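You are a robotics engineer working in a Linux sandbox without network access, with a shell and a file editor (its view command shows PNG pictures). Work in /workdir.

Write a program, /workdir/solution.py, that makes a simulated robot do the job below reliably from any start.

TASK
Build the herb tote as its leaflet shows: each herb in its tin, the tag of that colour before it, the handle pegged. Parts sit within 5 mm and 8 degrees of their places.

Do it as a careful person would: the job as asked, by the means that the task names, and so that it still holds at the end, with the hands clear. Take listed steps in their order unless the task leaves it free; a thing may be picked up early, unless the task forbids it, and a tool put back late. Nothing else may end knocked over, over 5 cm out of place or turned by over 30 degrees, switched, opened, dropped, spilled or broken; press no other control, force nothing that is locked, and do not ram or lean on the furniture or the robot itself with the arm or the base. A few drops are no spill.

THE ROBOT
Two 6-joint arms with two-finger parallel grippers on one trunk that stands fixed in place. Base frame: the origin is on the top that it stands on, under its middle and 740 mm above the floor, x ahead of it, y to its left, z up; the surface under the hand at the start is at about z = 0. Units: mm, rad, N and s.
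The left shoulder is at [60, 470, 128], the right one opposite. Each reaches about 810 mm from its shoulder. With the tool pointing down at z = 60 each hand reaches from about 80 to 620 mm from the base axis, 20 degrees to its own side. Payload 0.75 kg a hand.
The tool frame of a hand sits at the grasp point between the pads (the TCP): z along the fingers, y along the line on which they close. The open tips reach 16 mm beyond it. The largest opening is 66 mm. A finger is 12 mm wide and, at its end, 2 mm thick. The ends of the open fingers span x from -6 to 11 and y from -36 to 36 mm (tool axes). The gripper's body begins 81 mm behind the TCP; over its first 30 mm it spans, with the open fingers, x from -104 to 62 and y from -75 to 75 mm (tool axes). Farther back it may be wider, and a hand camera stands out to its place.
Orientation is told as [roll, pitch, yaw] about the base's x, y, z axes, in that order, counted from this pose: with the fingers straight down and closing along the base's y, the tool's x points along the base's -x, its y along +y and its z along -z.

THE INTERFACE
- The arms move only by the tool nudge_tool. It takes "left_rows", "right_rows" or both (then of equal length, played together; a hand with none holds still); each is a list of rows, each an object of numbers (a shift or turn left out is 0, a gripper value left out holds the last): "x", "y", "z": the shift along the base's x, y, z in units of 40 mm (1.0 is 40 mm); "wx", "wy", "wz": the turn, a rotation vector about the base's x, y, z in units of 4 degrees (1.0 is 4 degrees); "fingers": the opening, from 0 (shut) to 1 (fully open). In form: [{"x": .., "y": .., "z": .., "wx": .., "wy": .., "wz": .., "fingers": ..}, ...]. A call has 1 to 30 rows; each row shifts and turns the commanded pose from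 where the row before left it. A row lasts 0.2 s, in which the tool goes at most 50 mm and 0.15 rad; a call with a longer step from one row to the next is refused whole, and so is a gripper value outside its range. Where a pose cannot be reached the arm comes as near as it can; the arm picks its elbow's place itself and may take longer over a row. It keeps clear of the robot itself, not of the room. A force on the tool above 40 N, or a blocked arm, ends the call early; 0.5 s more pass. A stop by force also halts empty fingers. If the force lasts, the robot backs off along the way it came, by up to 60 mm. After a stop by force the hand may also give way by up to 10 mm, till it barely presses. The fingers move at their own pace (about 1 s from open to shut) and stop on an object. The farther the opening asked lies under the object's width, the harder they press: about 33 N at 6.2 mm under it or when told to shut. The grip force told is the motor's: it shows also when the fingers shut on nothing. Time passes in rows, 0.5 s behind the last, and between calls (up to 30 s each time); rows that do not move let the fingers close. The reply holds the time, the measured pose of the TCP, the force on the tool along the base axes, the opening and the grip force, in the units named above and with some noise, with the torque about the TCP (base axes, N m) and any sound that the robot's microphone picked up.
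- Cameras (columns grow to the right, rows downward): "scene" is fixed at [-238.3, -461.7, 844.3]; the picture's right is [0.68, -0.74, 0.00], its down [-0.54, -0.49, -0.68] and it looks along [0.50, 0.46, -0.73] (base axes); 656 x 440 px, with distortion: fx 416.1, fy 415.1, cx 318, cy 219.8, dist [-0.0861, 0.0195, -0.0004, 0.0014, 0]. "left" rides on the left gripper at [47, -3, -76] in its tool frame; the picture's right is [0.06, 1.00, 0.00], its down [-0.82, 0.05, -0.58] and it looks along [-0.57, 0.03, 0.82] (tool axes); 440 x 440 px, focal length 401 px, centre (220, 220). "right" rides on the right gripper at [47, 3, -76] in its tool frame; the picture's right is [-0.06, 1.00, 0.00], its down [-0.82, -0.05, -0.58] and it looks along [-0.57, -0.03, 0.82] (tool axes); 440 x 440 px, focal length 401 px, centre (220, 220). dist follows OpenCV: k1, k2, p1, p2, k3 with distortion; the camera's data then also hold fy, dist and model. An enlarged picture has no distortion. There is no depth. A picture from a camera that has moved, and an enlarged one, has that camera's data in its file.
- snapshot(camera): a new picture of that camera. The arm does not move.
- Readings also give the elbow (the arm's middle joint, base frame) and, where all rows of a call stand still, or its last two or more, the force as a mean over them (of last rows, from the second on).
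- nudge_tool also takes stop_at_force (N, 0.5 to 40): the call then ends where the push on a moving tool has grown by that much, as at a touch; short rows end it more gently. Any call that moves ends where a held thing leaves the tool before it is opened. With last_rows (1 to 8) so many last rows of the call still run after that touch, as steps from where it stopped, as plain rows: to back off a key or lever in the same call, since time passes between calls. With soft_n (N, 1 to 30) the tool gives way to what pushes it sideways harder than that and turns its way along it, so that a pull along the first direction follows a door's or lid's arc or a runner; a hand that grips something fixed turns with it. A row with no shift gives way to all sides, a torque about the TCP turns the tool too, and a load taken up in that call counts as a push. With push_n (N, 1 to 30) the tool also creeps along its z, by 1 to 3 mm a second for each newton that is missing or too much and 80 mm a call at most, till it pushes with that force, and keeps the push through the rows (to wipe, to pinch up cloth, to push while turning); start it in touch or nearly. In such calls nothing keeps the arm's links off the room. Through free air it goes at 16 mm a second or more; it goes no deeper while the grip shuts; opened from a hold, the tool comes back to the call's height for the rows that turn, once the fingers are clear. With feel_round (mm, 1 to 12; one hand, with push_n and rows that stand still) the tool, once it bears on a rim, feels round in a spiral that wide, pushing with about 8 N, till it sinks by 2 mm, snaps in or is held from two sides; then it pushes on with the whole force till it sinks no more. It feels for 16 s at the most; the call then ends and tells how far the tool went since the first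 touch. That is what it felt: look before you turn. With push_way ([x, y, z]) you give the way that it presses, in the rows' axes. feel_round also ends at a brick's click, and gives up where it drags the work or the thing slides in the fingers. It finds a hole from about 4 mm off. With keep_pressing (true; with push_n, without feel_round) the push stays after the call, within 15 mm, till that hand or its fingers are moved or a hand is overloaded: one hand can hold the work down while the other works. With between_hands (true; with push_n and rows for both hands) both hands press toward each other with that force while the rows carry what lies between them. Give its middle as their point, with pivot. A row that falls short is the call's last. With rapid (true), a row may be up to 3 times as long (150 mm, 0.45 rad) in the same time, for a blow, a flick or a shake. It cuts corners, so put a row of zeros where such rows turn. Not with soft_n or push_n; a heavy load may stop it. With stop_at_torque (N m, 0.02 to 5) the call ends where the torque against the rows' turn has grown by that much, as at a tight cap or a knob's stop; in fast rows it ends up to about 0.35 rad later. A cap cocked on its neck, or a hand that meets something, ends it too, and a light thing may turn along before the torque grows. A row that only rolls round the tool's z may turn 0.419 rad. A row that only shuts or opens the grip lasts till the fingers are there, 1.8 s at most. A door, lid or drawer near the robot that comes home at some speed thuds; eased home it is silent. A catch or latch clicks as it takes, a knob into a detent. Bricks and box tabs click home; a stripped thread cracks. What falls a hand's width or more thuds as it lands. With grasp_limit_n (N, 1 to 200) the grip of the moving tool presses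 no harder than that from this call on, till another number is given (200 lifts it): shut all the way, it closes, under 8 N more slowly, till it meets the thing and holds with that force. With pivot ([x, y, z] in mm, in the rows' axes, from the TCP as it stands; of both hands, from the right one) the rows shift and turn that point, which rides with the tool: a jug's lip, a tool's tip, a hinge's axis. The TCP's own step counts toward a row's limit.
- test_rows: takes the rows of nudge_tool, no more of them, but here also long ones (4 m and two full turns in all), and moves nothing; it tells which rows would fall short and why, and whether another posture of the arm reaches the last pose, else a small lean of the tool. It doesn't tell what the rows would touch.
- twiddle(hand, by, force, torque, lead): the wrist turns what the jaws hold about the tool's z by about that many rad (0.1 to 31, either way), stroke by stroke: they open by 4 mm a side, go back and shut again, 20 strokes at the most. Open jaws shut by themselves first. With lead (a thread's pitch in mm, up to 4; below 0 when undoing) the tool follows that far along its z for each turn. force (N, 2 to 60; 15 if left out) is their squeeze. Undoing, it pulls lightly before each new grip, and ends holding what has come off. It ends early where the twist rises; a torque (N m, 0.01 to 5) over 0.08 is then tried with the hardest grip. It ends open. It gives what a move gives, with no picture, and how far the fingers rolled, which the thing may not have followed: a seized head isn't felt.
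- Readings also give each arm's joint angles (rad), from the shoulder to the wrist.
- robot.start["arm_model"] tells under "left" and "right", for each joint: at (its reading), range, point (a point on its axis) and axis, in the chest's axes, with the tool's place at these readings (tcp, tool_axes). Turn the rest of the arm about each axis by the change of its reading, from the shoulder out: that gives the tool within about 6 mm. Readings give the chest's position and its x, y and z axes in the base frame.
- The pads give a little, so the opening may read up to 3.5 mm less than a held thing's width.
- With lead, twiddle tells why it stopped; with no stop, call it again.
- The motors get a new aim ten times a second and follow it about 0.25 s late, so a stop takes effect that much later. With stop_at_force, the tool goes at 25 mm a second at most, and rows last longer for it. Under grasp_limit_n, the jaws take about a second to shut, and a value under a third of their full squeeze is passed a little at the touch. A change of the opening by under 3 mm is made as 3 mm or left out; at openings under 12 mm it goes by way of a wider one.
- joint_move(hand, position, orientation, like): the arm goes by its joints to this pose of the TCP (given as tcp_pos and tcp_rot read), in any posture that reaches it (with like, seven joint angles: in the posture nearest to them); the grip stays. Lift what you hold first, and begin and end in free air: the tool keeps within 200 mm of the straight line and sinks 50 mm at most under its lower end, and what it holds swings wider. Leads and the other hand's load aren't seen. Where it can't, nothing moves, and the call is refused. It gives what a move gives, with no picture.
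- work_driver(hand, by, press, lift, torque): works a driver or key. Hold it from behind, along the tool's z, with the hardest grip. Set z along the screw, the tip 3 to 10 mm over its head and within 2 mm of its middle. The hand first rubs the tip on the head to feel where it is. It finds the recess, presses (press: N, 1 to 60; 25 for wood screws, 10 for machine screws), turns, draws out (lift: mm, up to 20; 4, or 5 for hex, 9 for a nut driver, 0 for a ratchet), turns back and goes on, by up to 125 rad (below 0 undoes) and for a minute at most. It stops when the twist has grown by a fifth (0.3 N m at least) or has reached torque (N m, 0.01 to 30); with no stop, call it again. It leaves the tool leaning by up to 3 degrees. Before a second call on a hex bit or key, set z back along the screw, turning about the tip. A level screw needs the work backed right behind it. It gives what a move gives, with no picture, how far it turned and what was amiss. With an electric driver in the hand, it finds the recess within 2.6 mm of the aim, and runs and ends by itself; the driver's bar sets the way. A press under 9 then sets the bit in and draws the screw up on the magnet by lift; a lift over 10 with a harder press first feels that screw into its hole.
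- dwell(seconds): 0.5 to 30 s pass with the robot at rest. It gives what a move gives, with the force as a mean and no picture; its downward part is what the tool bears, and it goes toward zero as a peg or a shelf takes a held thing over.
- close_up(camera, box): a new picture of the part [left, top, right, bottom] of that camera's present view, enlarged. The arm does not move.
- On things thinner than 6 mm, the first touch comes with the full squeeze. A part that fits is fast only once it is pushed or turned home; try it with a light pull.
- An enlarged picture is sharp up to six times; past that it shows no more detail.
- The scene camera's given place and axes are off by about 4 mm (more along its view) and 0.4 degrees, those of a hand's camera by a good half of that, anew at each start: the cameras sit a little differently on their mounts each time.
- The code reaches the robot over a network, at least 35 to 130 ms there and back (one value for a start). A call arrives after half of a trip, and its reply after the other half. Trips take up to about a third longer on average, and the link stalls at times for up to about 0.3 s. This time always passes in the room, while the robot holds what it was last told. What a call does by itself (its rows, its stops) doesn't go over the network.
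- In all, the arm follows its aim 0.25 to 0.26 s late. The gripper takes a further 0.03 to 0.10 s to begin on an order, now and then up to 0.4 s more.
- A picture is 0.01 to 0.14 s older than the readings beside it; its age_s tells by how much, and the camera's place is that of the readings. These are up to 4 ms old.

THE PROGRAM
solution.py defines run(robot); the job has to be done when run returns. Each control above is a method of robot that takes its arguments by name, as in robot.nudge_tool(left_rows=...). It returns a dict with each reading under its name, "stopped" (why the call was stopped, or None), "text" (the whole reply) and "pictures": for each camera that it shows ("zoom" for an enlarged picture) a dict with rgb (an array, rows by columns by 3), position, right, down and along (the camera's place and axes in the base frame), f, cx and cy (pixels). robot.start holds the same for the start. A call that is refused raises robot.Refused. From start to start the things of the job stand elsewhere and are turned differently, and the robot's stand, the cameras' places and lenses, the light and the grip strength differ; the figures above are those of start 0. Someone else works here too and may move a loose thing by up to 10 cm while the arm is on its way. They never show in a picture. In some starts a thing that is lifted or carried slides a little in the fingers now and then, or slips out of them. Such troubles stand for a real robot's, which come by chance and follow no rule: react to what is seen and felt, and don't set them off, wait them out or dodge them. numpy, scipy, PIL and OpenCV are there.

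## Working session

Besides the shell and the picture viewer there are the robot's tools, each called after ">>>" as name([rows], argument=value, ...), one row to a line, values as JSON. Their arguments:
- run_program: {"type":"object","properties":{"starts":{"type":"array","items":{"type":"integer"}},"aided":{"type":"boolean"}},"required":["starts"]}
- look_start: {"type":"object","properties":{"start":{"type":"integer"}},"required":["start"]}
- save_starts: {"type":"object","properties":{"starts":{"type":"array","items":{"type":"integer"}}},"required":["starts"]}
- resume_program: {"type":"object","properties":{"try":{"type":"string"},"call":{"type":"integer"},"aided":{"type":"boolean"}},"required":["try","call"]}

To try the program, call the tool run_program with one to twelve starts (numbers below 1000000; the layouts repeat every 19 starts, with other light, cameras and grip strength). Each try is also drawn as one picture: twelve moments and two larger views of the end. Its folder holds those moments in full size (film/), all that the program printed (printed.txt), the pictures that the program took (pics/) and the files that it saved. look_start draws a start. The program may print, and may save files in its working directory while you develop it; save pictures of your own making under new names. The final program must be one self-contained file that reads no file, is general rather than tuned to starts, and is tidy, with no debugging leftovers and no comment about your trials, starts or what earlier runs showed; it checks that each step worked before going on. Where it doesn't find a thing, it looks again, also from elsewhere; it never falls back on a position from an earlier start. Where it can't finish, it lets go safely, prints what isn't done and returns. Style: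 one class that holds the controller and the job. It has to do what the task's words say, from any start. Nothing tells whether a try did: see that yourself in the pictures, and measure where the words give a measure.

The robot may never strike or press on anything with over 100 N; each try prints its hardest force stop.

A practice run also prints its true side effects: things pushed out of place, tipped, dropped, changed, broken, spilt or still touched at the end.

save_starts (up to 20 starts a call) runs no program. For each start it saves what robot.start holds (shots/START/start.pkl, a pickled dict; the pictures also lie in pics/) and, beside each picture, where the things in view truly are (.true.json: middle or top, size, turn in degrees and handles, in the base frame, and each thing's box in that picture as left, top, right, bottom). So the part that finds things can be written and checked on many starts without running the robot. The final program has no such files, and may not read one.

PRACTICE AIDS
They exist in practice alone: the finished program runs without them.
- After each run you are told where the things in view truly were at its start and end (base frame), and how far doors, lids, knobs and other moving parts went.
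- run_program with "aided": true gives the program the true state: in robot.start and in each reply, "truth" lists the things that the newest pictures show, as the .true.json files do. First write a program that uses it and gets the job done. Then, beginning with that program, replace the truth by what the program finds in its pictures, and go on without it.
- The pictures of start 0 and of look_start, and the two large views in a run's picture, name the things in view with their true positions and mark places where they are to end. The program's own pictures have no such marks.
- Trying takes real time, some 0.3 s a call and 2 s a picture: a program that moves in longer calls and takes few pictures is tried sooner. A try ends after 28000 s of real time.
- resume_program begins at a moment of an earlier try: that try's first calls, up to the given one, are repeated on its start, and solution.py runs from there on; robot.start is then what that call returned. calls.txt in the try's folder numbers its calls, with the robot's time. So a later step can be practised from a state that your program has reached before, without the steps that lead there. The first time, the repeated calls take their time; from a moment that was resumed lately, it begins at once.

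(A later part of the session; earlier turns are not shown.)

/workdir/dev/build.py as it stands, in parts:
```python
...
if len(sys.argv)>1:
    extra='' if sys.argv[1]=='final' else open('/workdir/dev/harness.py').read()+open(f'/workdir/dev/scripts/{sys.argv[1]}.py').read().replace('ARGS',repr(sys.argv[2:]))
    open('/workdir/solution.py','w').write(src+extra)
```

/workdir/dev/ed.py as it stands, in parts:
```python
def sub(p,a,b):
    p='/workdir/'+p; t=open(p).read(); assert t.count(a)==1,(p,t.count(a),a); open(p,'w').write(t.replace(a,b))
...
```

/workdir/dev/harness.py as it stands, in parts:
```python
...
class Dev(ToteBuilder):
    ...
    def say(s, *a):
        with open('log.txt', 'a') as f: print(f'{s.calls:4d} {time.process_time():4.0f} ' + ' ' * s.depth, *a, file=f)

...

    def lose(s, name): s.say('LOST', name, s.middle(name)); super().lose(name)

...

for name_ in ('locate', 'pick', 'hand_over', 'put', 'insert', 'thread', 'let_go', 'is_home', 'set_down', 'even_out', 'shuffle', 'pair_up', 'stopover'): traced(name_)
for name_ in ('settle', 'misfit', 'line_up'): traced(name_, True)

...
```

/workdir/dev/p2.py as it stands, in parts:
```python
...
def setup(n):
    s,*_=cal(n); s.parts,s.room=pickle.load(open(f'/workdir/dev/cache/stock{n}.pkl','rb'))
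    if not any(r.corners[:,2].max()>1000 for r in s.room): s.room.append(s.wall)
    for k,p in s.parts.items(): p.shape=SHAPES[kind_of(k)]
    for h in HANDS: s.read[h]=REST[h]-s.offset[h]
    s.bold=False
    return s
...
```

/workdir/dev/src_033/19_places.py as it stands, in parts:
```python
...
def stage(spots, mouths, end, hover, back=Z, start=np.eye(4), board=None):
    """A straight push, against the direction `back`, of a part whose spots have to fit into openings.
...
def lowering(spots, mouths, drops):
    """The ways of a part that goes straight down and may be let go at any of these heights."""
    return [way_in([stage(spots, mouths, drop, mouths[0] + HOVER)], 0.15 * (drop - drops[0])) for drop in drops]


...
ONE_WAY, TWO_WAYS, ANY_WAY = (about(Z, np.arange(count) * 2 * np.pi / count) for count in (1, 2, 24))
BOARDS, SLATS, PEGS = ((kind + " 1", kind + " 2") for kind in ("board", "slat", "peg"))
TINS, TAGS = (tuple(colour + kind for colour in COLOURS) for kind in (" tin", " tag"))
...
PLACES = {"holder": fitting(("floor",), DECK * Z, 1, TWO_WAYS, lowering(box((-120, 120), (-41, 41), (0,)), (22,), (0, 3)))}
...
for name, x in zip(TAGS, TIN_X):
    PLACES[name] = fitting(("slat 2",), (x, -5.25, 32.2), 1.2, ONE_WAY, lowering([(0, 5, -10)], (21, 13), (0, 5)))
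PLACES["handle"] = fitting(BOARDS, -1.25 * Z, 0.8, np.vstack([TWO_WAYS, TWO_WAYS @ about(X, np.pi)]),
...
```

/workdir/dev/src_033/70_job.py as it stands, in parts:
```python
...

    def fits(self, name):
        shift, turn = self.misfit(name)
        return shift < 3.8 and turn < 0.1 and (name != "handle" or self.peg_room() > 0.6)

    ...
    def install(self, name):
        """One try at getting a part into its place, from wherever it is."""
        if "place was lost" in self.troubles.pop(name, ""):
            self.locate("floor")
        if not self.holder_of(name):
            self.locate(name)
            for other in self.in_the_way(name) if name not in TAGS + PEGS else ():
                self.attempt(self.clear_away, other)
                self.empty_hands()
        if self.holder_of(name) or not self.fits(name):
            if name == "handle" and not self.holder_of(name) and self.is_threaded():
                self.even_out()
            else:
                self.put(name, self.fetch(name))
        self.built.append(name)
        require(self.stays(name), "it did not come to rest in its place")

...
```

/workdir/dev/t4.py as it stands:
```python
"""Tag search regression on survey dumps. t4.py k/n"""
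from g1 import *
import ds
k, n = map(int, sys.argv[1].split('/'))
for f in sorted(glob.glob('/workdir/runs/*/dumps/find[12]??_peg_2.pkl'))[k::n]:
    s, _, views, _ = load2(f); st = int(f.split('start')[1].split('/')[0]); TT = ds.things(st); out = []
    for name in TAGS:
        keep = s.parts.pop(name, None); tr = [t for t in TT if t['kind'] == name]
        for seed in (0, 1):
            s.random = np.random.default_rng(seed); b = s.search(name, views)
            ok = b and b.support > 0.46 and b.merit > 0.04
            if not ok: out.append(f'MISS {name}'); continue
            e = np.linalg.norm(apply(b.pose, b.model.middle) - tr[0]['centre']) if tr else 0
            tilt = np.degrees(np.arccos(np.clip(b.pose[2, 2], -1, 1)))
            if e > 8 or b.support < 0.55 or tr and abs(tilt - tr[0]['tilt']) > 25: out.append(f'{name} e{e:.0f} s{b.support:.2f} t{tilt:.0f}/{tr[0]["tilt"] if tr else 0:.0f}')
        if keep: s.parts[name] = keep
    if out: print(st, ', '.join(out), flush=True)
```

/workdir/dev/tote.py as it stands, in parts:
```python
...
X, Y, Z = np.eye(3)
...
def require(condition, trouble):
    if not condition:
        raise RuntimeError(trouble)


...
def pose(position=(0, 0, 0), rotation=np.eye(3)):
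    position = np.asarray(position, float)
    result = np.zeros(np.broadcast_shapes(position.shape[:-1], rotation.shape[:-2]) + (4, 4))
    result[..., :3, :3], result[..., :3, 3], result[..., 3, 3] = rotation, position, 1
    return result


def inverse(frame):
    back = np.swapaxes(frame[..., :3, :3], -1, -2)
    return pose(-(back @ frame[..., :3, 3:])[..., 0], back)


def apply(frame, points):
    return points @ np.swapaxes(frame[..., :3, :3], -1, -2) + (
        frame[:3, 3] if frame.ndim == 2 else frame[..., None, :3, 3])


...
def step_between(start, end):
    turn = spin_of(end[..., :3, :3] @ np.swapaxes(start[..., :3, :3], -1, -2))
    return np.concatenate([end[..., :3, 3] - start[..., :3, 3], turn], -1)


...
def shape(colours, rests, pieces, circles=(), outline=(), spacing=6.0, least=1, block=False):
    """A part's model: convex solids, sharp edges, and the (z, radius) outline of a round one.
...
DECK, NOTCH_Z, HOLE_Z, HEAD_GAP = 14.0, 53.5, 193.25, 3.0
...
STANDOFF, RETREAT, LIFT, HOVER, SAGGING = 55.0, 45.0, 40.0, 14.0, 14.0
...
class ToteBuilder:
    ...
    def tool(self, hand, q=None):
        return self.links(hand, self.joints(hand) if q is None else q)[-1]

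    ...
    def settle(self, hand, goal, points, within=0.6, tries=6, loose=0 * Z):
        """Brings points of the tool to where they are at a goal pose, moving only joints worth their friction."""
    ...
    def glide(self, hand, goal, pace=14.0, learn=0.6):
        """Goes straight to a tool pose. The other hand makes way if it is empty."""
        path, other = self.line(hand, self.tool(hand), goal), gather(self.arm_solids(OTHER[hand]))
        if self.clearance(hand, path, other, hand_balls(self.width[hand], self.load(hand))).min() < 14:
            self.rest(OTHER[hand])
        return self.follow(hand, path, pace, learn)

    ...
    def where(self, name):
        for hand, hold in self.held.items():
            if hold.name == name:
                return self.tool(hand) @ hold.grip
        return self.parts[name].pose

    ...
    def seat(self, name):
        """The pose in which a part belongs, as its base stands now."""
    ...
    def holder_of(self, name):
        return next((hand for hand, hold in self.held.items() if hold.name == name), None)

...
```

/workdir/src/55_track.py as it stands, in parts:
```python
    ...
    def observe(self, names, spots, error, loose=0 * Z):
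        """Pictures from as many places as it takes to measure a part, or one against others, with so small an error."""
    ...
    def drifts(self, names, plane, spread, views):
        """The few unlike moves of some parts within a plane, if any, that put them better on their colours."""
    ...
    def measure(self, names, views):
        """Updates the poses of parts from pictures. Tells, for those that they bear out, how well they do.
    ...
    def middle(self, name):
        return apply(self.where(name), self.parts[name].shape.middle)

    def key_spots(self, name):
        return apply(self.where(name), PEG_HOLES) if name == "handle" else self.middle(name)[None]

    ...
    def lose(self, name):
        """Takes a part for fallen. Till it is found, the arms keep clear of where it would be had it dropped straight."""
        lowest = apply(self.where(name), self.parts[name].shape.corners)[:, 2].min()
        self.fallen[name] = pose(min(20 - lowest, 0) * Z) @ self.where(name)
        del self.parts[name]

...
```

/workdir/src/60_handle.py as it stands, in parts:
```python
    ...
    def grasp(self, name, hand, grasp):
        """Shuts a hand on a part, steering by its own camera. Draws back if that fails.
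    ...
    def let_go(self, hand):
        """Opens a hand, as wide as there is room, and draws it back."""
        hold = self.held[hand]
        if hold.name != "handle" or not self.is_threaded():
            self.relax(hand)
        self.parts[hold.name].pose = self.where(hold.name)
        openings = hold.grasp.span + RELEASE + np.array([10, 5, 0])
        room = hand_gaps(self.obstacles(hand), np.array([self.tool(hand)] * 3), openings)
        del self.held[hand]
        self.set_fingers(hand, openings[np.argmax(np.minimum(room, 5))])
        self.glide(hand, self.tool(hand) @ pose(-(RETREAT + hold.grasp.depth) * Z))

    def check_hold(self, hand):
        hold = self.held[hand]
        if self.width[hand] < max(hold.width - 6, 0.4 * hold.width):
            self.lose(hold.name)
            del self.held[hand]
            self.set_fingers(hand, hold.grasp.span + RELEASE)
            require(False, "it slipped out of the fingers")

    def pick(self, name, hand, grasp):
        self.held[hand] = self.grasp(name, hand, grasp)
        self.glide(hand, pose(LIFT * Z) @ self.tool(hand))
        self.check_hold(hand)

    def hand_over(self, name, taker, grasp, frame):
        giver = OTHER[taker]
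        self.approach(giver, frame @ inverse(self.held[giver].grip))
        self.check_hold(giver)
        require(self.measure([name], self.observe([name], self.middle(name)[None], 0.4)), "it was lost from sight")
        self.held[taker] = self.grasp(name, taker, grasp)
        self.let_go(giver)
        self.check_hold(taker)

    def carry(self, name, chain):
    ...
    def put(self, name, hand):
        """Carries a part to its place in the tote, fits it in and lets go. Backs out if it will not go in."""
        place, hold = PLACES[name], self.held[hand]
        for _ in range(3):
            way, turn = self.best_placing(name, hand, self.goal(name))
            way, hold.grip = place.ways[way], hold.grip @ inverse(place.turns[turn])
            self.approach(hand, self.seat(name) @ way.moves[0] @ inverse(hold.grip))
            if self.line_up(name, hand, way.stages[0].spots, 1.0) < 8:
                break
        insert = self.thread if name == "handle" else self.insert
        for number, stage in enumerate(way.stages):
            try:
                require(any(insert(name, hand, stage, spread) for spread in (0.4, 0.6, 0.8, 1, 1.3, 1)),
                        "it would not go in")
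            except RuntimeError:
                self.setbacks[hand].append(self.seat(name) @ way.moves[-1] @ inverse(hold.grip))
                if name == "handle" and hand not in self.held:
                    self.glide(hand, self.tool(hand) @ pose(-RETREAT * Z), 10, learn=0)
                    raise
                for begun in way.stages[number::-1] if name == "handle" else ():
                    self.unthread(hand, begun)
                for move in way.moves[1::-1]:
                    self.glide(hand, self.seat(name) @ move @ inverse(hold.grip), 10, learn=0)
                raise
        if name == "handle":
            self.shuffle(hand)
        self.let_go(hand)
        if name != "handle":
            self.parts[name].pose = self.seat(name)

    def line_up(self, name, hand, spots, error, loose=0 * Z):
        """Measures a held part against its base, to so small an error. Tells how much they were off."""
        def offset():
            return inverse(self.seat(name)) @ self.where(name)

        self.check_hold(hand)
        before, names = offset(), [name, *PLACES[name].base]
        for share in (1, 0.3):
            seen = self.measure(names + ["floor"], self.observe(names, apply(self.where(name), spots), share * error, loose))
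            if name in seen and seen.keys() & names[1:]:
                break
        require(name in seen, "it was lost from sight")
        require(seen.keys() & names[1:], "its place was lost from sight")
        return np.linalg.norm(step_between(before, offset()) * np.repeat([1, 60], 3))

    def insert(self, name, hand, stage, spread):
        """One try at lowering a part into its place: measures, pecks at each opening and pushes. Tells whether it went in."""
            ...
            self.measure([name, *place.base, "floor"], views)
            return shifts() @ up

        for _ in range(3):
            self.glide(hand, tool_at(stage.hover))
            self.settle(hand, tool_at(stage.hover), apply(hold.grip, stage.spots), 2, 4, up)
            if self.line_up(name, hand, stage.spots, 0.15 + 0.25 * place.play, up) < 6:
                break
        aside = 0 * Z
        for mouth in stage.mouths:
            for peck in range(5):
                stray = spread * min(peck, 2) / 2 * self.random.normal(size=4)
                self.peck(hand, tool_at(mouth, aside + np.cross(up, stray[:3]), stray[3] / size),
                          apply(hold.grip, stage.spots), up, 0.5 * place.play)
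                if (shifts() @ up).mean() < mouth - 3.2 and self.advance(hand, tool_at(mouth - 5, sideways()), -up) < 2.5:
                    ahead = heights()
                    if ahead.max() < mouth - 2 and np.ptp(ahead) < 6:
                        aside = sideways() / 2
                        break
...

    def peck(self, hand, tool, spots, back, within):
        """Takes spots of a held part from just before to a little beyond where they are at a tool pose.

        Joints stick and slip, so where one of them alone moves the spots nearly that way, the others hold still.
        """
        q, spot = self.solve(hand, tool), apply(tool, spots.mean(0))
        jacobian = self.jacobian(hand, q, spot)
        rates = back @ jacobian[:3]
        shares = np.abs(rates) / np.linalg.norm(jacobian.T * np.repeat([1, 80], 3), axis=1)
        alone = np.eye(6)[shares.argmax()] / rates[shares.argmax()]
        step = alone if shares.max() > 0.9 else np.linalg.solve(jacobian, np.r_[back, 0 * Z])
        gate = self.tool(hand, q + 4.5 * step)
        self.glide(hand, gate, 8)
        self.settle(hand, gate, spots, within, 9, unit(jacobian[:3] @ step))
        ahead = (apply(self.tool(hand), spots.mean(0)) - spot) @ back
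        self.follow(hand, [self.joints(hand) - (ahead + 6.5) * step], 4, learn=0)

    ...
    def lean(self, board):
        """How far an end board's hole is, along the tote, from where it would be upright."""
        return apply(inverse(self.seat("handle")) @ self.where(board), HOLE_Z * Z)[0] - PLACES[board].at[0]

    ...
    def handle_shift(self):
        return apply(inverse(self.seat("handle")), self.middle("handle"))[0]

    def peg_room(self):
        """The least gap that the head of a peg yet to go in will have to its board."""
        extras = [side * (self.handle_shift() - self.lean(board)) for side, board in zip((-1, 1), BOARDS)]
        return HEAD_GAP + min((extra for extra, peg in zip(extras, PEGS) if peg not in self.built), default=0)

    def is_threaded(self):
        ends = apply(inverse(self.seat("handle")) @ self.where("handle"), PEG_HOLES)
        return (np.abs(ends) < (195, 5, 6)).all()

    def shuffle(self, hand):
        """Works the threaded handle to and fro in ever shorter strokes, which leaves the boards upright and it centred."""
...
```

```bash
cd /workdir; cat > /tmp/e2.py <<'EOF'
import sys; sys.path.insert(0,'/workdir/dev')
from ed import *
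H='src/60_handle.py'
sub(H,'''    def pick(self, name, hand, grasp):
        self.held[hand] = self.grasp(name, hand, grasp)
        self.glide(hand, pose(LIFT * Z) @ self.tool(hand))
        self.check_hold(hand)
''','''    def inspect(self, hand):
        """Checks a hold. A long part may have tilted in it, so it is measured, and raised by what it has sunk."""
        name = self.held[hand].name
        for _ in range(3 if self.parts[name].shape.size.max() > 200 else 0):
            self.check_hold(hand)
            before = self.lowest(name)
            self.measure([name], self.observe([name], self.middle(name)[None], 1.0))
            if before - self.lowest(name) < 8:
                break
            self.glide(hand, pose((before - self.lowest(name)) * Z) @ self.tool(hand))
        self.check_hold(hand)

    def pick(self, name, hand, grasp):
        self.held[hand] = self.grasp(name, hand, grasp)
        self.glide(hand, pose(LIFT * Z) @ self.tool(hand))
        self.inspect(hand)
''')
sub(H,'''        self.let_go(giver)
        self.check_hold(taker)
''','''        self.let_go(giver)
        self.inspect(taker)
''')
sub(H,'''        if hold.name != "handle" or not self.is_threaded():
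            self.relax(hand)
''','''        if hold.name not in TAGS and not (hold.name == "handle" and self.is_threaded()):
            self.relax(hand)
''')
sub(H,'''        if name == "handle":
            self.shuffle(hand)
        self.let_go(hand)
''','''        if name == "handle":
            self.shuffle(hand)
        if name in TAGS:
            self.centre_tag(name, hand)
        self.let_go(hand)
''')
sub(H,'''        before, names = offset(), [name, *PLACES[name].base]
        for share in (1, 0.3):
            seen = self.measure(names + ["floor"], self.observe(names, apply(self.where(name), spots), share * error, loose))
''','''        before, names = offset(), [name, *PLACES[name].base]
        for share in (1, 0.3):
            views = self.observe(names, apply(self.where(name), spots), share * error, loose)
            seen = self.measure([*names, *BOARDS * (name in PEGS), "floor"], views)
''')
sub(H,'''        aside = 0 * Z
        for mouth in stage.mouths:
''','''        require(name not in PEGS or self.peg_room([name]) > -0.5, "its head would meet the board")
        aside = 0 * Z
        for mouth in stage.mouths:
''')
sub(H,'''    def peck(self, hand, tool''','''    def centre_tag(self, name, hand):
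        """Slides a tag, still in the fingers, along its slat till it is before the middle of its tin."""
        for _ in range(3):
            off = apply(inverse(self.seat(name)), self.middle(name))[0]
            if abs(off) < 1.3:
                break
            goal = pose(-off * self.seat(name)[:3, 0]) @ self.tool(hand)
            self.settle(hand, goal, apply(self.held[hand].grip, 0 * Z[None]), 0.7, 4)
            self.line_up(name, hand, 0 * Z[None], 0.5)

    def peck(self, hand, tool''')
sub(H,'''    def peg_room(self):
        """The least gap that the head of a peg yet to go in will have to its board."""
        extras = [side * (self.handle_shift() - self.lean(board)) for side, board in zip((-1, 1), BOARDS)]
        return HEAD_GAP + min((extra for extra, peg in zip(extras, PEGS) if peg not in self.built), default=0)
''','''    def peg_room(self, pegs=PEGS):
        """The least gap that the head of one of these pegs, if yet to go in, will have to its board."""
        extras = [side * (self.handle_shift() - self.lean(board)) for side, board, peg in zip((-1, 1), BOARDS, PEGS)
                  if peg in pegs and peg not in self.built]
        return HEAD_GAP + min(extras, default=0)
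''')
T='src/55_track.py'
sub(T,'''        lowest = apply(self.where(name), self.parts[name].shape.corners)[:, 2].min()
        self.fallen[name] = pose(min(20 - lowest, 0) * Z) @ self.where(name)
''','''        self.fallen[name] = pose(min(20 - self.lowest(name), 0) * Z) @ self.where(name)
''')
sub(T,'''    def key_spots(self''','''    def lowest(self, name):
        return apply(self.where(name), self.parts[name].shape.corners)[:, 2].min()

    def key_spots(self''')
sub('src/19_places.py','(x, -5.25, 32.2), 1.2, ONE_WAY, lowering([(0, 5, -10)], (21, 13), (0, 5))','(x, -5.4, 33.4), 1.2, ONE_WAY, lowering([(0, 5, -10)], (19.8, 11.8), (0, 4))')
J='src/70_job.py'
sub(J,'''    def fits(self, name):
        shift, turn = self.misfit(name)
        return shift < 3.8 and''','''    def fits(self, name, within=3.8):
        shift, turn = self.misfit(name)
        return shift < within and''')
sub(J,'if self.holder_of(name) or not self.fits(name):','if self.holder_of(name) or not self.fits(name, 2.8 if name in TAGS else 3.8):')
sub('dev/harness.py',"for name_ in ('locate', 'pick',","for name_ in ('inspect', 'centre_tag', 'follow_tote', 'locate', 'pick',")
sub('dev/harness.py',"    def lose(s, name):","""    def drifts(s, names, plane, spread, views):
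        r = super().drifts(names, plane, spread, views); s.say('drifts', names[0], len(r)); return r

    def relax(s, hand):
        before = s.tool(hand); super().relax(hand); s.say('relax', step_between(before, s.tool(hand)) * np.repeat([1, 57.3], 3))

    def misfit(s, name):
        r = super().misfit(name); m = s.parts[name].shape.middle
        s.say('misfit', name, f'= {r[0]:.2f} {r[1]:.2f}', apply(inverse(s.seat(name)) @ s.where(name), m) - m); return r

    def lose(s, name):""")
sub('dev/harness.py',"('settle', 'misfit', 'line_up')","('settle', 'line_up')")
EOF
python3 /tmp/e2.py && python3 dev/build.py && cd dev && export OMP_NUM_THREADS=1 && (timeout 500 python3 p2.py 0 > /tmp/p2_0.txt 2>&1 & timeout 500 python3 p2.py 1 > /tmp/p2_1.txt 2>&1; wait; tail -12 /tmp/p2_0.txt | cut -c1-300; tail -12 /tmp/p2_1.txt | cut -c1-300)
```

```text
 5 5a   1a   2a   1a   1a   1a   10a  2a   2a   2a   7a   14a  15a  4a   3a   7b   6b   1a   3a   6a   route max 0.3
22 6a   1a   2a   1a   1a   1a   1a   2a   2a   2a   3a   15a  14b  7b   7b   7b   7b   1a   3a   10a  route max 0.4
27 [1a]6a 1a   2a   1a   1a   1a   1a   2a   2a   2a   2a   14a  14b  7b   6b   6b   12c  1a   3a   7a   route max 0.3
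29 [5a]5a 1a   2a   1a   1a   1a   1a   2a   2a   2a   2a   15a  14b  2a   6b   6b   7b   1a   3a   14a>3a route max 0.3
31 6a   1a   2a   1a   1a   1a   1a   2a   2a   2a   2a   14a  14b  6b   7b   7b   6b   1a   3a   7a   route max 0.3
33 6a   1a   2a   1a   1a   1a   5a   2a   2a   2a   6a   14a  14b  3a   4a   7b   6b   1a   4a   5a   route max 0.3
35 [None]5a 1a   1a   2a   1a   12a>1a 4a   13a>2a 2a   13a>2a 2a   14a  14a  15c  13c  2a   4a   1a   3a   5a   route max 0.3
37 [5a][1a]5a 1a   2a   1a   1a   1a   1a   2a   2a   2a   2a   14b  14b  7b   9b   9b   4a   1a   3a   3a   route max 0.3
39 8a   1a   2a   1a   1a   1a   1a   2a   2a   2a   6a   14a  14a  3a   7b   10b  7b   1a   3a   6a   route max 0.4
21 5a   1a   2a   1a   1a   1a   1a   2a   2a   2a   2a   15a  14b  7b   6b   7b   7b   1a   3a   19a  route max 0.3
23 [1a]6a 1a   2a   1a   1a   1a   1a   2a   2a   2a   6a   14a  14b  8b   2a   8b   17b  1a   3a   6a   route max 0.2
28 [2a]5a 1a   1a   1a   1a   4a   1a   7a   2a   11a  4a   14a  14a  13c  13c  13c  13c  10a  3a   5a   route max 0.3
30 5a   1a   2a   1a   1a   1a   1a   3a   2a   2a   6a   26a  14a  8b   7b   7b   6b   1a   3a   7a   route max 0.2
32 4a   1a   2a   1a   1a   1a   1a   2a   2a   2a   2a   14b  14b  7b   6b   6b   6b   1a   3a   3a   route max 0.3
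34 5a   [1a]1a 2a   1a   1a   1a   1a   2a   2a   2a   5a   14a  14b  5a   7b   6b   7b   3a   3a   6a   route max 1.2
36 5a   1a   2a   1a   1a   1a   1a   2a   2a   2a   4a   25a  14b  7b   7b   7b   6b   2a   3a   14a>3a route max 0.3
38 7a   1a   2a   1a   1a   1a   -    2a   2a   2a   6a   14a  14a  9b   7b   7b   8b   2a   3a   5a   route max 0.2
44 [4a][3a]5a 1a   2a   1a   1a   1a   1a   2a   2a   2a   3a   28b  14b  6b   7b   2a   6b   1a   3a   3a   route max 0.4
```

```bash
cd /workdir/dev; cat p2.py | head -40; export OMP_NUM_THREADS=1; (timeout 500 python3 k3.py > /tmp/k3.txt 2>&1 & timeout 560 python3 t4.py 0/2 > /tmp/t4.txt 2>&1; wait); cut -c1-400 /tmp/k3.txt; tail -15 /tmp/t4.txt | cut -c1-250
```

```text
# offline dry run of the whole job: plans and routes, no pictures
from ds import *
import os
def desc(hand,g,P):
    T=P@g.tool; return f"{hand[0]} w{g.width:.0f} at{apply(g.tool,np.array([2.5,0,11])).round().astype(int).tolist()} t{np.degrees(np.arccos(-T[2,2])):.0f}".replace(', ',',')
def setup(n):
    s,*_=cal(n); s.parts,s.room=pickle.load(open(f'/workdir/dev/cache/stock{n}.pkl','rb'))
    if not any(r.corners[:,2].max()>1000 for r in s.room): s.room.append(s.wall)
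    for k,p in s.parts.items(): p.shape=SHAPES[kind_of(k)]
    for h in HANDS: s.read[h]=REST[h]-s.offset[h]
    s.bold=False
    return s
def go(s,h,T):
    q=T if T.ndim==1 else s.solve(h,T); t=time.time(); p=s.route(h,q,s.obstacles(h),hand_balls(s.width[h],s.load(h))); assert p is None or np.allclose(p[-1],q); s.pl.append(0 if p is None else (np.abs(np.diff(np.vstack([s.joints(h),p]),axis=0))@SWING).sum()/(np.abs(q-s.joints(h))@SWING+1e-9)); s.read[h]=q-s.offset[h]; s.rt.append(time.time()-t); return p is not None
def jump(s,h,T): s.read[h]=s.solve(h,T)-s.offset[h]
def dry(s,name,c,goal):
    bad=''
    for k,(h,g) in enumerate(c.steps):
        if k:
            gv=OTHER[h]; F=c.meetings[k-1]
            if F is None: return bad+'M'
            bad+='m'*(not go(s,gv,F@inverse(s.held[gv].grip)))
        s.width[h]=min(66,g.width+getattr(g,'play',16)); T=skewed(s.where(name),getattr(g,'skew',0))@g.tool
        bad+='g'*(not go(s,h,T@pose(-(STANDOFF+g.depth)*Z))); jump(s,h,T); s.width[h]=g.width
        if k:
            s.parts[name].pose=s.where(name); del s.held[gv]; jump(s,gv,s.tool(gv)@pose(-RETREAT*Z))
        s.held[h]=Record(name=name,grip=inverse(g.tool),grasp=g)
        if k: bad+='r'*(not go(s,gv,REST[gv]))
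        else: jump(s,h,pose(LIFT*Z)@T)
    cost,(w,t)=s.placings(h,name,s.present_grasp(h),goal); mv=goal.ways[w[0]].moves; T=goal.seats[t[0]]@g.tool; s.way_no=w[0]
    bad+='p'*(not go(s,h,mv[0]@T)); del s.held[h]; s.parts[name].pose=goal.seats[t[0]]; jump(s,h,mv[-1]@T@pose(-(RETREAT+g.depth)*Z)); s.width[h]=g.width+RELEASE
    return bad+'b'*(not go(s,h,REST[h]))
def leg(s,n,name,c):
    P=s.where(name); ok=c.cost<np.inf; bad=dry(s,name,c,c.goal) if ok else ''; s.held={}
    for h in HANDS: s.read[h]=REST[h]-s.offset[h]
    if int(sys.argv[1])>1: print(n,f'{name:10s} bold {s.bold}',(round(float(c.cost),1),bad,int(s.way_no),[desc(h,g,P if k==0 else s.where(name))+f" k{getattr(g,'skew',0)}" for k,(h,g) in enumerate(c.steps)]) if ok else None,flush=True)
    return f"{c.cost:.0f}{'abc'[len(c.steps)-1]}{bad.upper()}{'!'*s.bold}" if ok else 'None'
if __name__=='__main__':
  only=os.environ.get('ONLY')
  for n in FULL[int(sys.argv[1])::2] if int(sys.argv[1])<2 else map(int,sys.argv[1:]):
033_start84/dumps/find201_white_tag 75 19
[(0.42, [-40.0, 550.0]), (0.39, [335.0, -238.0]), (0.29, [538.0, -228.0]), (0.26, [122.0, -360.0]), (0.25, [348.0, -282.0]), (0.25, [200.0, 398.0]), (0.24, [145.0, 575.0]), (0.24, [-40.0, 20.0]), (0.23, [408.0, 555.0]), (0.22, [25.0, 582.0]), (0.21, [198.0, 575.0]), (0.21, [92.0, 590.0])]
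local [(0.25, [202.0, 398.0]), (0.1, [180.0, 416.0])]
(np.float64(0.27885974844156314), np.float64(0.022207932946802313), np.int64(1584), np.float64(0.10027023404836655), array([191.95, 410.39,  24.44]))
033_start84/dumps/find2494_white_tag 37 8
[(0.39, [145.0, 585.0]), (0.39, [-40.0, 552.0]), (0.35, [22.0, 590.0]), (0.3, [285.0, 222.0]), (0.3, [52.0, 582.0]), (0.29, [188.0, 582.0]), (0.27, [182.0, -392.0]), (0.24, [-10.0, 62.0]), (0.24, [82.0, 590.0]), (0.23, [52.0, 82.0]), (0.23, [538.0, -230.0]), (0.23, [288.0, 280.0])]
local [(0.22, [197.0, 398.0])]
None
[' 132   46  find white tag False\n', ' 206   82  find white tag False\n', '1493  176   find white tag True [623.6 344.3   8.2] up [ 0.  -0.7 -0.7]\n', '1503  178   find white tag True [624.5 344.1   7.4] up [ 0.  -0.7 -0.7]\n']
033_start80/dumps/find1493_white_tag 38 10
[(0.58, [625.0, 345.0]), (0.4, [288.0, 410.0]), (0.33, [278.0, 350.0]), (0.32, [705.0, 652.0]), (0.32, [-8.0, 45.0]), (0.28, [290.0, 378.0]), (0.28, [22.0, 50.0]), (0.28, [235.0, 415.0]), (0.27, [712.0, 685.0]), (0.25, [398.0, 662.0]), (0.25, [675.0, 648.0]), (0.25, [720.0, 622.0])]
local [(0.58, [623.0, 344.0])]
(np.float64(0.7673572616406698), np.float64(0.2891779235885264), np.int64(478), np.float64(0.5771207809448242), array([623.87, 344.27,   8.59]))
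27 pink tag e9 s0.72 t126/132, pink tag e9 s0.72 t126/132
57 blue tag e5 s0.59 t160/29
84 MISS white tag, MISS white tag
86 white tag e0 s0.51 t107/0, white tag e0 s0.50 t110/0
```

View /workdir/view/a.png

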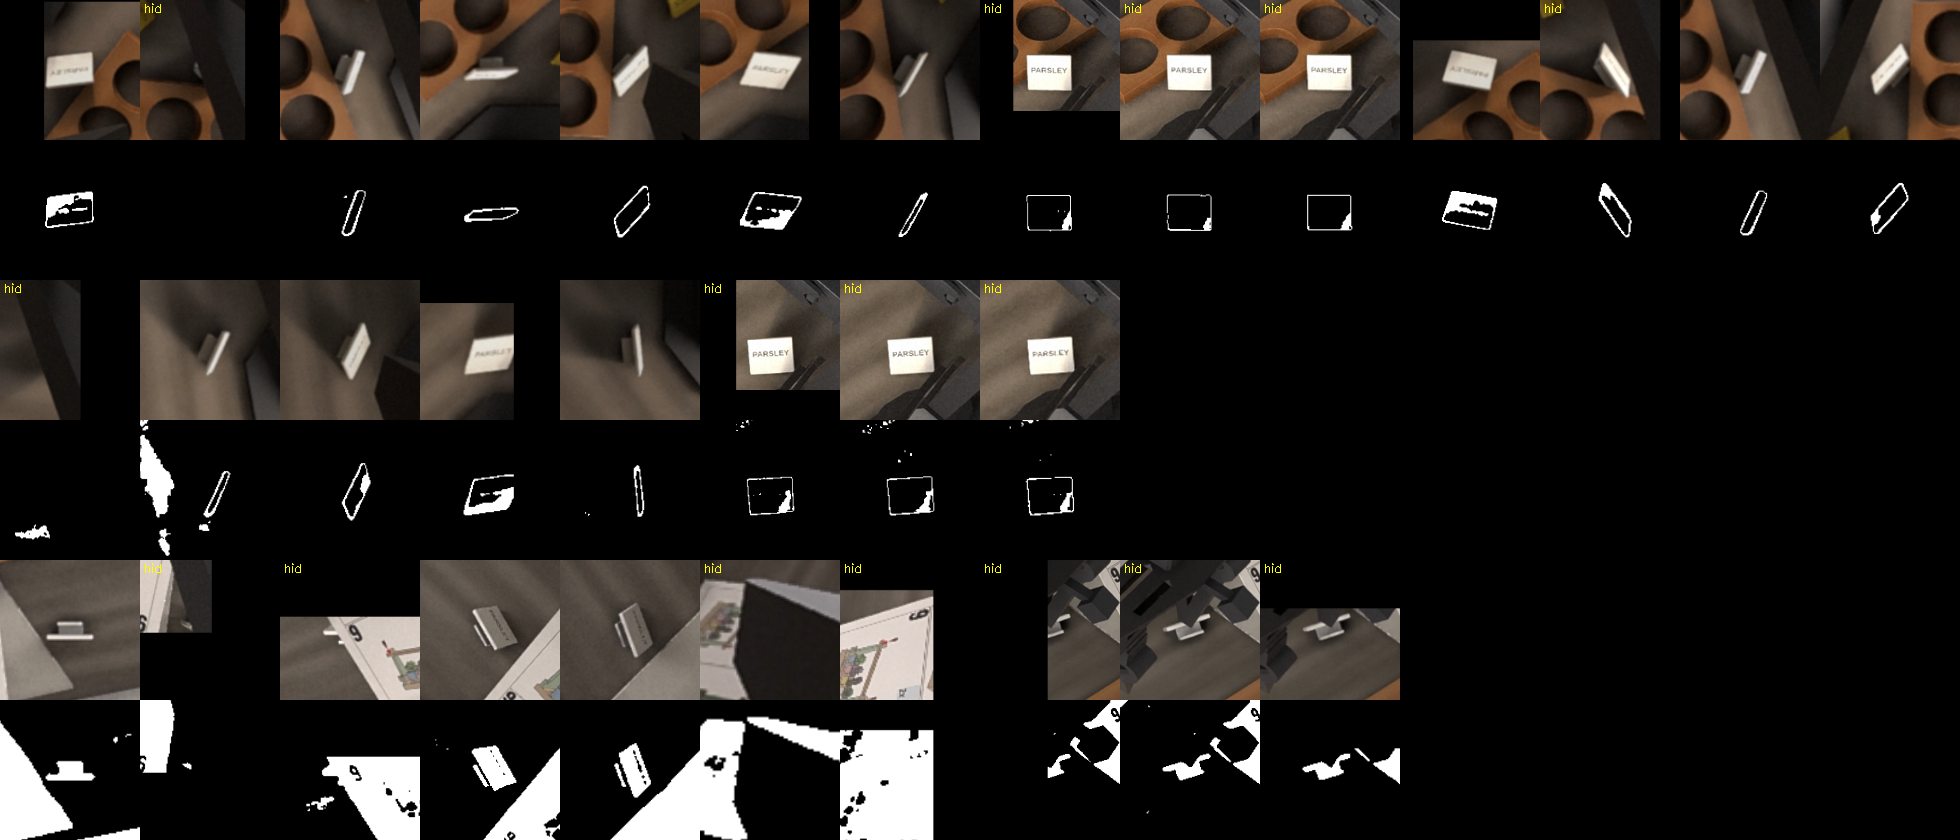

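```bash
cd /workdir; cat src/17_colours.py src/45_find.py; cat dev/t4.py
```

```text
# -------------------------------------------------------------------- the colours

# Logarithms of brightness against the table, of red over green and of blue over green; then their spreads:
# of the brightness, of the colour's strength, of its hue.
PALETTE = {"table": (-0.05, 0.055, -0.06, 0.23, 0.045, 0.028), "black": (-1.0, -0.02, 0.03, 0.5, 0.07, 0.07),
           "white": (0.65, 0.015, -0.03, 0.25, 0.04, 0.03), "pine": (0.25, 0.21, -0.32, 0.4, 0.08, 0.028),
           "brown": (-0.05, 0.31, -0.34, 0.4, 0.09, 0.028), "green": (0.25, -0.16, -0.2, 0.4, 0.06, 0.04),
           "red": (-0.2, 0.98, -0.08, 0.35, 0.22, 0.07), "blue": (0.2, -0.31, 0.3, 0.45, 0.11, 0.06),
           "pink": (0.3, 0.43, 0.19, 0.45, 0.13, 0.05), "yellow": (0.2, 0.13, -0.92, 0.45, 0.22, 0.06),
           "soil": (-1.0, 0.16, -0.15, 0.28, 0.07, 0.05), "basil": (-0.65, -0.57, -1.2, 0.4, 0.22, 0.08),
           "sage": (-0.85, 0.18, 0.37, 0.4, 0.11, 0.06), "chives": (-0.55, -0.42, -0.62, 0.4, 0.17, 0.06),
           "blossom": (0.15, 0.3, 0.28, 0.4, 0.1, 0.04), "parsley": (-1.25, -0.62, -0.74, 0.35, 0.22, 0.1),
           "lemon": (0.8, -0.02, -0.42, 0.22, 0.17, 0.04), "rose": (0.75, 0.17, 0.145, 0.3, 0.07, 0.04),
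           "sky": (0.75, -0.17, 0.17, 0.25, 0.07, 0.05)}
PAPER, GLARE = 230.0, 1.0  # the level of white, and the brightness above which hue alone counts
WOODS = ("pine", "brown")
CELL, VOXEL, LIGHT_CELL = 2.5, 4.0, 20.0
TABLE_LOW, TABLE_HIGH = np.array([-40.0, -620.0]), np.array([720.0, 760.0])
PARKING = ((40, -470), (540, 470))  # the table is sure to reach from one arm's foot to the other's

    # ---------------------------------------------------------------- finding parts by their colour

    @staticmethod
    def pixel_grid(view, step):
        rows, columns = (np.arange(0, size, step) for size in view.rgb.shape[:2])
        return np.stack(np.meshgrid(columns, rows), -1)

    def spots_seen(self, view, step, z):
        """Where the rays of every step-th pixel meet a level plane."""
        grid = self.pixel_grid(view, step)
        rays = self.rays(view, grid.reshape(-1, 2))
        reach = (view.pose[2, 3] - z) / np.maximum(-rays[:, 2:], 0.05)
        return (view.pose[:3, 3] + rays * np.maximum(reach, 1)).reshape(grid.shape[:2] + (3,))

    def learn_light(self, leaflet, table):
        """Takes each camera's white from the leaflet's paper, and the light's fall-off from the table."""
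        corner, up, across = self.leaflet.corners[:3]
        shares = box(np.linspace(0.1, 0.9, 25), np.linspace(0.1, 0.9, 20), (0,))
        sheet, papers = corner + shares[:, :2] @ np.array([across - corner, up - corner]), {}
        for view in leaflet:
            pixels = self.project(view, sheet).astype(int)
            pixels = pixels[((pixels > 0) & (pixels < view.size)).all(1)]
            seen = view.rgb[pixels[:, 1], pixels[:, 0]].astype(float)
            papers.setdefault(view.camera, []).extend(seen[seen.sum(1) >= np.median(seen.sum(1))])
        self.gain = {camera: np.float32(PAPER / np.median(seen, 0)) for camera, seen in papers.items()}
        spots = np.vstack([self.spots_seen(view, 12, 0).reshape(-1, 3) for view in table])
        tones = np.vstack([self.tones(view)[::12, ::12].reshape(-1, 3) for view in table])
        bare = ((np.abs(tones[:, 1:] - PALETTE["table"][1:3]) < 0.04).all(1)
                & ((spots[:, :2] > TABLE_LOW) & (spots[:, :2] < TABLE_HIGH)).all(1))
        cells, shade = ((spots[bare, :2] - TABLE_LOW) // LIGHT_CELL).astype(int).T, tones[bare, 0]
        self.light = np.full(cells.max(1) + 1, np.median(shade))
        for blur, leeway in ((12, 0.6), (7, 0.3), (3.5, 0.2), (2.5, 0.2)):
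            miss, sums = shade - self.light[tuple(cells)], np.zeros(self.light.shape + (2,))
            np.add.at(sums, tuple(cells), np.c_[miss, np.ones(len(miss))] * np.exp(-0.5 * (miss[:, None] / leeway) ** 2))
            sums = cv2.GaussianBlur(sums, (0, 0), blur)
            self.light += sums[..., 0] / (sums[..., 1] + 0.5)

    def labels(self, view):
        """For each pixel, the number of the palette's colour that it shows most likely."""
        if not hasattr(view, "labels"):
            tones = cv2.GaussianBlur(self.tones(view), (0, 0), 0.9)
            cells = np.float32((self.spots_seen(view, 8, 10)[..., :2] - TABLE_LOW) / LIGHT_CELL - 0.5)
            light = cv2.remap(self.light.T, cells, None, cv2.INTER_LINEAR, borderMode=cv2.BORDER_REPLICATE)
            tones[..., 0] = np.minimum(tones[..., 0] - cv2.resize(light, tones.shape[1::-1]), GLARE)
            view.labels, least = np.full(tones.shape[:2], len(PALETTE), np.uint8), np.full(tones.shape[:2], 15, np.float32)
            for number, entry in enumerate(PALETTE.values()):
                a, b = unit(np.array(entry[1:3]))
                axes = np.array([[1, 0, 0], [0, a, b], [0, -b, a]]) / np.array(entry[3:])[:, None]
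                away = cv2.transform(tones, np.c_[axes, -axes @ entry[:3]])
                cost = cv2.transform(away * away, np.array([[1, 1, 1, 2 * np.log(np.prod(entry[3:]) / 2e-4)]]))
                view.labels[cost < least], least = number, np.minimum(cost, least)
        return view.labels

    def shows(self, view, colours):
        return np.isin(np.arange(256), [[*PALETTE, None].index(colour) for colour in colours]).astype(np.uint8)[self.labels(view)]

    @staticmethod
    def from_above(view, picture, corner, cell, size):
        """A view's picture cast on a level grid."""
        plane = np.c_[cell * X, cell * Y, corner - view.pose[:3, 3]]
        lens = np.c_[view.focal * X, view.focal * Y, np.r_[view.centre, 1]] @ view.pose[:3, :3].T @ plane
        return cv2.warpPerspective(picture, lens, size, flags=cv2.INTER_LINEAR | cv2.WARP_INVERSE_MAP)

    def votes(self, views, worlds, colours, z, low, high):
        """For a grid on a level plane: the share of the pictures in which each spot shows one of these colours."""
        size = tuple(((high - low) / CELL).astype(int) + 1)
        shown, seen = np.zeros((2,) + size[::-1], np.float32)
        backdrop = gather([("room", np.eye(4), solid) for solid in (self.leaflet, self.wall)])
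        for view, world in zip(views, worlds):
            spots = self.spots_seen(view, 8, z)
            clear = ((spots[..., :2] > low - 20) & (spots[..., :2] < high + 20)).all(-1) & (spots[..., 2] < z + 1)
            if clear.any():
                clear[clear] = ~(hidden(world, view.pose[:3, 3], spots[clear], -1.5)
                                 | hidden(backdrop, view.pose[:3, 3], self.spots_seen(view, 8, 0)[clear], -4))
                weight = cv2.resize(clear.astype(np.float32), view.rgb.shape[1::-1])
                for total, picture in ((shown, weight * self.shows(view, colours)), (seen, weight)):
                    total += self.from_above(view, picture, np.r_[low, z], CELL, size)
        return shown / (seen + 0.5)

    def sightings(self, model, rest, views, worlds, area):
        """The poses, in one rest and with the middle in an area, at which a part's outline best covers its colour."""
        turn, lift, level = spin(rest[0]), rest[1], rest[2]
        corners = (model.corners - model.middle) @ turn.T
        radius = np.linalg.norm(corners[:, :2], axis=1).max()
        low, high = np.maximum(area[0] - radius - 16, TABLE_LOW - 40), np.minimum(area[1] + radius + 16, TABLE_HIGH + 40)
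        votes = self.votes(views, worlds, model.colours, level, low, high)
        votes = cv2.morphologyEx(votes, cv2.MORPH_CLOSE, np.ones((int(np.ptp(corners, axis=0)[:2].min() / 24) * 2 + 1,) * 2))
        half, round_one = int((radius + 16) / CELL), len(model.outline) and abs(turn[2, 2]) > 0.9
        best, yaws = np.full(votes.shape, -1.0), np.zeros(votes.shape)
        for yaw in np.linspace(0, np.pi, 1 if round_one else int(radius / 2.5), endpoint=False):
            outline = cv2.convexHull(np.int32(16 * ((corners @ about(Z, yaw).T)[:, :2] / CELL + half)))
            inside = cv2.fillConvexPoly(np.zeros((2 * half + 1,) * 2, np.uint8), outline, 1, shift=4)
            away = CELL * cv2.distanceTransform(1 - inside, cv2.DIST_L2, 3)
            around = (away > 4) & (away < 14)
            score = cv2.filter2D(votes, -1, inside / inside.sum() - 0.8 * around / around.sum(), borderType=0)
            yaws[score > best], best = yaw, np.maximum(score, best)
        spots, found = low + CELL * np.stack(np.indices(votes.shape)[::-1], -1), []
        best[((spots < area[0]) | (spots > area[1])).any(-1)] = -1
        while len(found) < (4 if radius > 80 else 12) and best.max() > max(0.08, 0.25 * found[0][0] if found else 0):
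            cell = np.array(np.unravel_index(best.argmax(), best.shape)[::-1])
            facing = about(Z, yaws[cell[1], cell[0]]) @ turn
            frame = pose(np.r_[low + CELL * cell, lift - corners[:, 2].min()], facing) @ pose(-model.middle)
            cover, claimed = best.max(), cv2.convexHull(np.int32((apply(frame, model.corners)[:, :2] - low) / CELL))
            if self.overlap(model, frame, worlds[0]) < 0.45:
                found.append((cover, frame))
                cv2.polylines(cv2.fillConvexPoly(best, claimed, -1.0), [claimed], True, -1.0, 5)
            cv2.circle(best, cell.tolist(), 3, -1.0, -1)
        return found

    @staticmethod
    def overlap(model, frame, world):
        """The share of a part that would lie inside other things."""
        return (gaps(world, apply(frame, model.core)[:, None], 0) < -0.5).mean()

    def body(self, name, frame, shift, turn):
        """A part to be fitted, with the likely errors of its pose along and about the base's axes."""
        model = SHAPES[kind_of(name)]
        return Record(name=name, model=model, pose=frame, pivot=apply(frame, model.middle),
                      doubt=np.diag(np.r_[np.broadcast_to(shift, 3), np.broadcast_to(turn, 3)]))

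    def outline_reach(self, model, middle, views, worlds):
        """How far a small part's colour reaches from its middle in each picture, in sixteen directions.

        Pictures in which it runs on into the background are left out if they can be spared.
        """
        ways, rows = ring(1, 0, 16)[:, :2], []
        for view, world in zip(views, worlds):
            scale, centre = view.focal / max(apply(inverse(view.pose), middle)[2], 1), self.project(view, middle)
            if not ((centre > 0) & (centre < view.size)).all() or hidden(world, view.pose[:3, 3], middle[None]):
                continue
            blobs = cv2.connectedComponents(cv2.morphologyEx(self.shows(view, model.colours), cv2.MORPH_OPEN,
                                                             np.ones((3, 3))))[1]
            spots = np.argwhere(blobs)[:, ::-1]
            away, blobs = np.linalg.norm(spots - centre, axis=1) / scale, blobs[spots[:, 1], spots[:, 0]]
            spots = spots[np.isin(blobs, blobs[away < 15]) & (away < 42)]
            if len(spots) > 150 * scale ** 2:
                rows.append((view, centre, scale, ((spots - centre) @ ways.T).max(0) / scale))
        sound = [row for row in rows if row[3].max() < 40]
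        return ways, sound if len(sound) > 2 else rows

    def tumbled(self, model, middle, views, worlds):
        """The poses that best give a small part, which may lie any way, the outlines seen."""
        ways, rows = self.outline_reach(model, middle, views, worlds)
        if len(rows) < 2:
            return []
        corners = model.corners[ConvexHull(model.corners).vertices] - model.middle
        slopes = np.vstack([ways @ view.pose[:3, :2].T for view, *_ in rows])
        turns, shift = Rotation.random(2500, random_state=1).as_matrix(), np.zeros((2500, 3))
        for shake in (0.1, 0.05, 0):
            points = (middle + shift)[:, None] + corners @ turns.transpose(0, 2, 1)
            miss = np.hstack([reach - ((self.project(view, points) - centre) @ ways.T).max(1) / scale
                              for view, centre, scale, reach in rows])
            for _ in range(3):
                weight = 1 / (1 + (np.minimum(miss, 0) / 3) ** 2)
                step = np.linalg.solve(np.einsum("nk,ka,kb->nab", weight, slopes, slopes, optimize=True) + 0.1 * np.eye(3),
                                       ((weight * miss) @ slopes)[..., None])[..., 0]
                shift, miss = shift + step, miss - step @ slopes.T
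            sunk = np.maximum(-3 - middle[2] - shift[:, 2] - (turns[:, 2] @ corners.T).min(1), 0)
            order = np.argsort((np.log1p(miss ** 2) * np.where(miss > 0, 2, 1)).mean(1) + 0.08 * sunk)[:300]
            alike = np.einsum("aij,bij->ab", turns[order], turns[order]) > 2.8
            order = order[~np.tril(alike, -1).any(1)][:12]
            leaders = pose(middle + shift[order], turns[order]) @ pose(-model.middle)
            turns = spin(shake * self.random.normal(size=(40 * len(order), 3))) @ np.repeat(turns[order], 40, 0)
            shift = np.repeat(shift[order], 40, 0)
        return leaders[:6]

    def lettering(self, frame, views, worlds):
        """How much darker a tag's face is where its name should be than just below that."""
        band, shades = box(np.linspace(-11, 11, 23), (-TAG_THICKNESS,), (2, 3, 4, 5)), [0]
        for view, world in zip(views, worlds):
            eye, spots = view.pose[:3, 3], apply(frame, np.vstack([band, band * [1, 1, -1]]))
            pixels = self.project(view, spots).round().astype(int)
            if (unit(spots[0] - eye) @ frame[:3, 1] > 0.3 and ((pixels > 0) & (pixels < view.size)).all()
                    and not hidden(world, eye, spots).any()):
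                upper, lower = self.tones(view)[pixels[:, 1], pixels[:, 0], 0].reshape(2, -1).mean(1)
                shades.append(lower - upper)
        return np.mean(shades)

    def capping(self, name, frame, views, worlds):
        """How far pictures bear out which end of a tin is the closed one, which alone shows the tin's colour."""
        signs = [0.0]
        for (view, world), (z, side) in itertools.product(zip(views, worlds), ((0, -1), (80, 1))):
            eye, spots = view.pose[:3, 3], apply(frame, ring(15, z))
            pixels = self.project(view, spots).round().astype(int)
            if (side * unit(eye - spots[0]) @ frame[:3, 2] > 0.3 and ((pixels > 0) & (pixels < view.size)).all()
                    and not hidden(world, eye, spots).any()):
                signs.append(side * (0.5 - self.shows(view, SHAPES[name].colours)[pixels[:, 1], pixels[:, 0]].mean()))
        return np.mean(signs)

    def rated(self, body, views, worlds):
        """Gives a fitted body its merit: by its colour's cover, by its edges, and by how little it lies inside others."""
        marks = (self.lettering(body.pose, views, worlds) if body.name in TAGS
                 else 0.5 * self.capping(body.name, body.pose, views, worlds) if body.name in TINS else 0)
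        body.merit = body.cover * (body.support - 0.3 + 0.5 * marks) * body.seen / (body.seen + 30)
        body.merit -= (max(0, self.overlap(body.model, body.pose, worlds[0]) - 0.12)
                       + 0.02 * max(0, -5 - apply(body.pose, body.model.corners)[:, 2].min()))
        return body

    def search(self, name, views, area=(TABLE_LOW, TABLE_HIGH)):
        """The best fit of a part that rests somewhere in an area, or None."""
        def fitted(frame, cover):
            breadth = np.ptp(apply(frame, model.corners)[:, :2], axis=0).max()
            body = self.body(name, frame, *((1.5, 0.08) if name in TAGS else ((4, 4, 2.5), (0.006, 0.006, 8 / breadth))))
            for axis in frame[:3, :3].T[(model.size > 100) & (np.abs(frame[2, :3]) < 0.5)][:1]:
                body.doubt[:3, :3] += 9 * np.outer(axis, axis)
            self.fit([body], views, [worlds])
            body.cover = cover
            return self.rated(body, views, worlds)

        model, bodies = SHAPES[kind_of(name)], []
        worlds = [self.blockers(view, [name] + self.built * (name == "floor")) for view in views]
        for rest in model.rests:
            for cover, seen_at in self.sightings(model, rest, views, worlds, area):
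                if name in TAGS:
                    bodies += [fitted(frame, cover)
                               for frame in self.tumbled(model, apply(seen_at, model.middle), views, worlds)]
                else:
                    bodies.append(fitted(seen_at, cover))
                    if 0.3 < bodies[-1].support < 0.55:
                        bodies.append(fitted(bodies[-1].pose, cover))
                if any(body.merit > 0.15 and body.support > 0.6 for body in bodies):
                    break
            if any(body.merit > 0.11 and body.support > 0.6 for body in bodies):
                break
        return max((body for body in bodies if body.merit > 0.02), key=lambda body: body.merit, default=None)

    def strangers(self, views):
        """Boxes round the things that are no part of the kit. What has little table round it lies beyond the edge."""
        worlds, known = [self.blockers(view) for view in views], self.obstacles("left", other_arm=False)
        known.planes[known.high[:, 2] <= 0, :, 3] = 1e6
        votes = self.votes(views, worlds, [*PALETTE, None][2:], 12, TABLE_LOW, TABLE_HIGH)
        bare, solid = self.votes(views, worlds, ["table"], 12, TABLE_LOW, TABLE_HIGH), votes > 0.6
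        spots = TABLE_LOW + CELL * np.argwhere(solid)[:, ::-1]
        solid[solid] = gaps(known, np.c_[spots, np.full(len(spots), 12)][:, None], 0, 30) > 25
        count, blobs = cv2.connectedComponents(cv2.morphologyEx(np.uint8(solid), cv2.MORPH_OPEN, np.ones((8, 8))))
        boxes = []
        for number in range(1, count):
            away = CELL * cv2.distanceTransform(np.uint8(blobs != number), cv2.DIST_L2, 3)
            if number not in blobs[-1] and bare[(away > 20) & (away < 60)].mean() > 0.35:
                middle, size, angle = cv2.minAreaRect(np.float32(np.argwhere(blobs == number)[:, ::-1]))
                corners = TABLE_LOW + CELL * cv2.boxPoints((middle, np.add(size, 4), angle))
                boxes.append(convex(np.vstack([np.c_[corners, np.full(4, z)] for z in (0, CLUTTER_HEIGHT)])))
        return boxes
"""Tag search regression on survey dumps. t4.py k/n"""
from g1 import *
import ds
k, n = map(int, sys.argv[1].split('/'))
for f in sorted(glob.glob('/workdir/runs/*/dumps/find[12]??_peg_2.pkl'))[k::n]:
    s, _, views, _ = load2(f); st = int(f.split('start')[1].split('/')[0]); TT = ds.things(st); out = []
    for name in TAGS:
        keep = s.parts.pop(name, None); tr = [t for t in TT if t['kind'] == name]
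        for seed in (0, 1):
            s.random = np.random.default_rng(seed); b = s.search(name, views)
            ok = b and b.support > 0.46 and b.merit > 0.04
            if not ok: out.append(f'MISS {name}'); continue
            e = np.linalg.norm(apply(b.pose, b.model.middle) - tr[0]['centre']) if tr else 0
            tilt = np.degrees(np.arccos(np.clip(b.pose[2, 2], -1, 1)))
            if e > 8 or b.support < 0.55 or tr and abs(tilt - tr[0]['tilt']) > 25: out.append(f'{name} e{e:.0f} s{b.support:.2f} t{tilt:.0f}/{tr[0]["tilt"] if tr else 0:.0f}')
        if keep: s.parts[name] = keep
    if out: print(st, ', '.join(out), flush=True)
```

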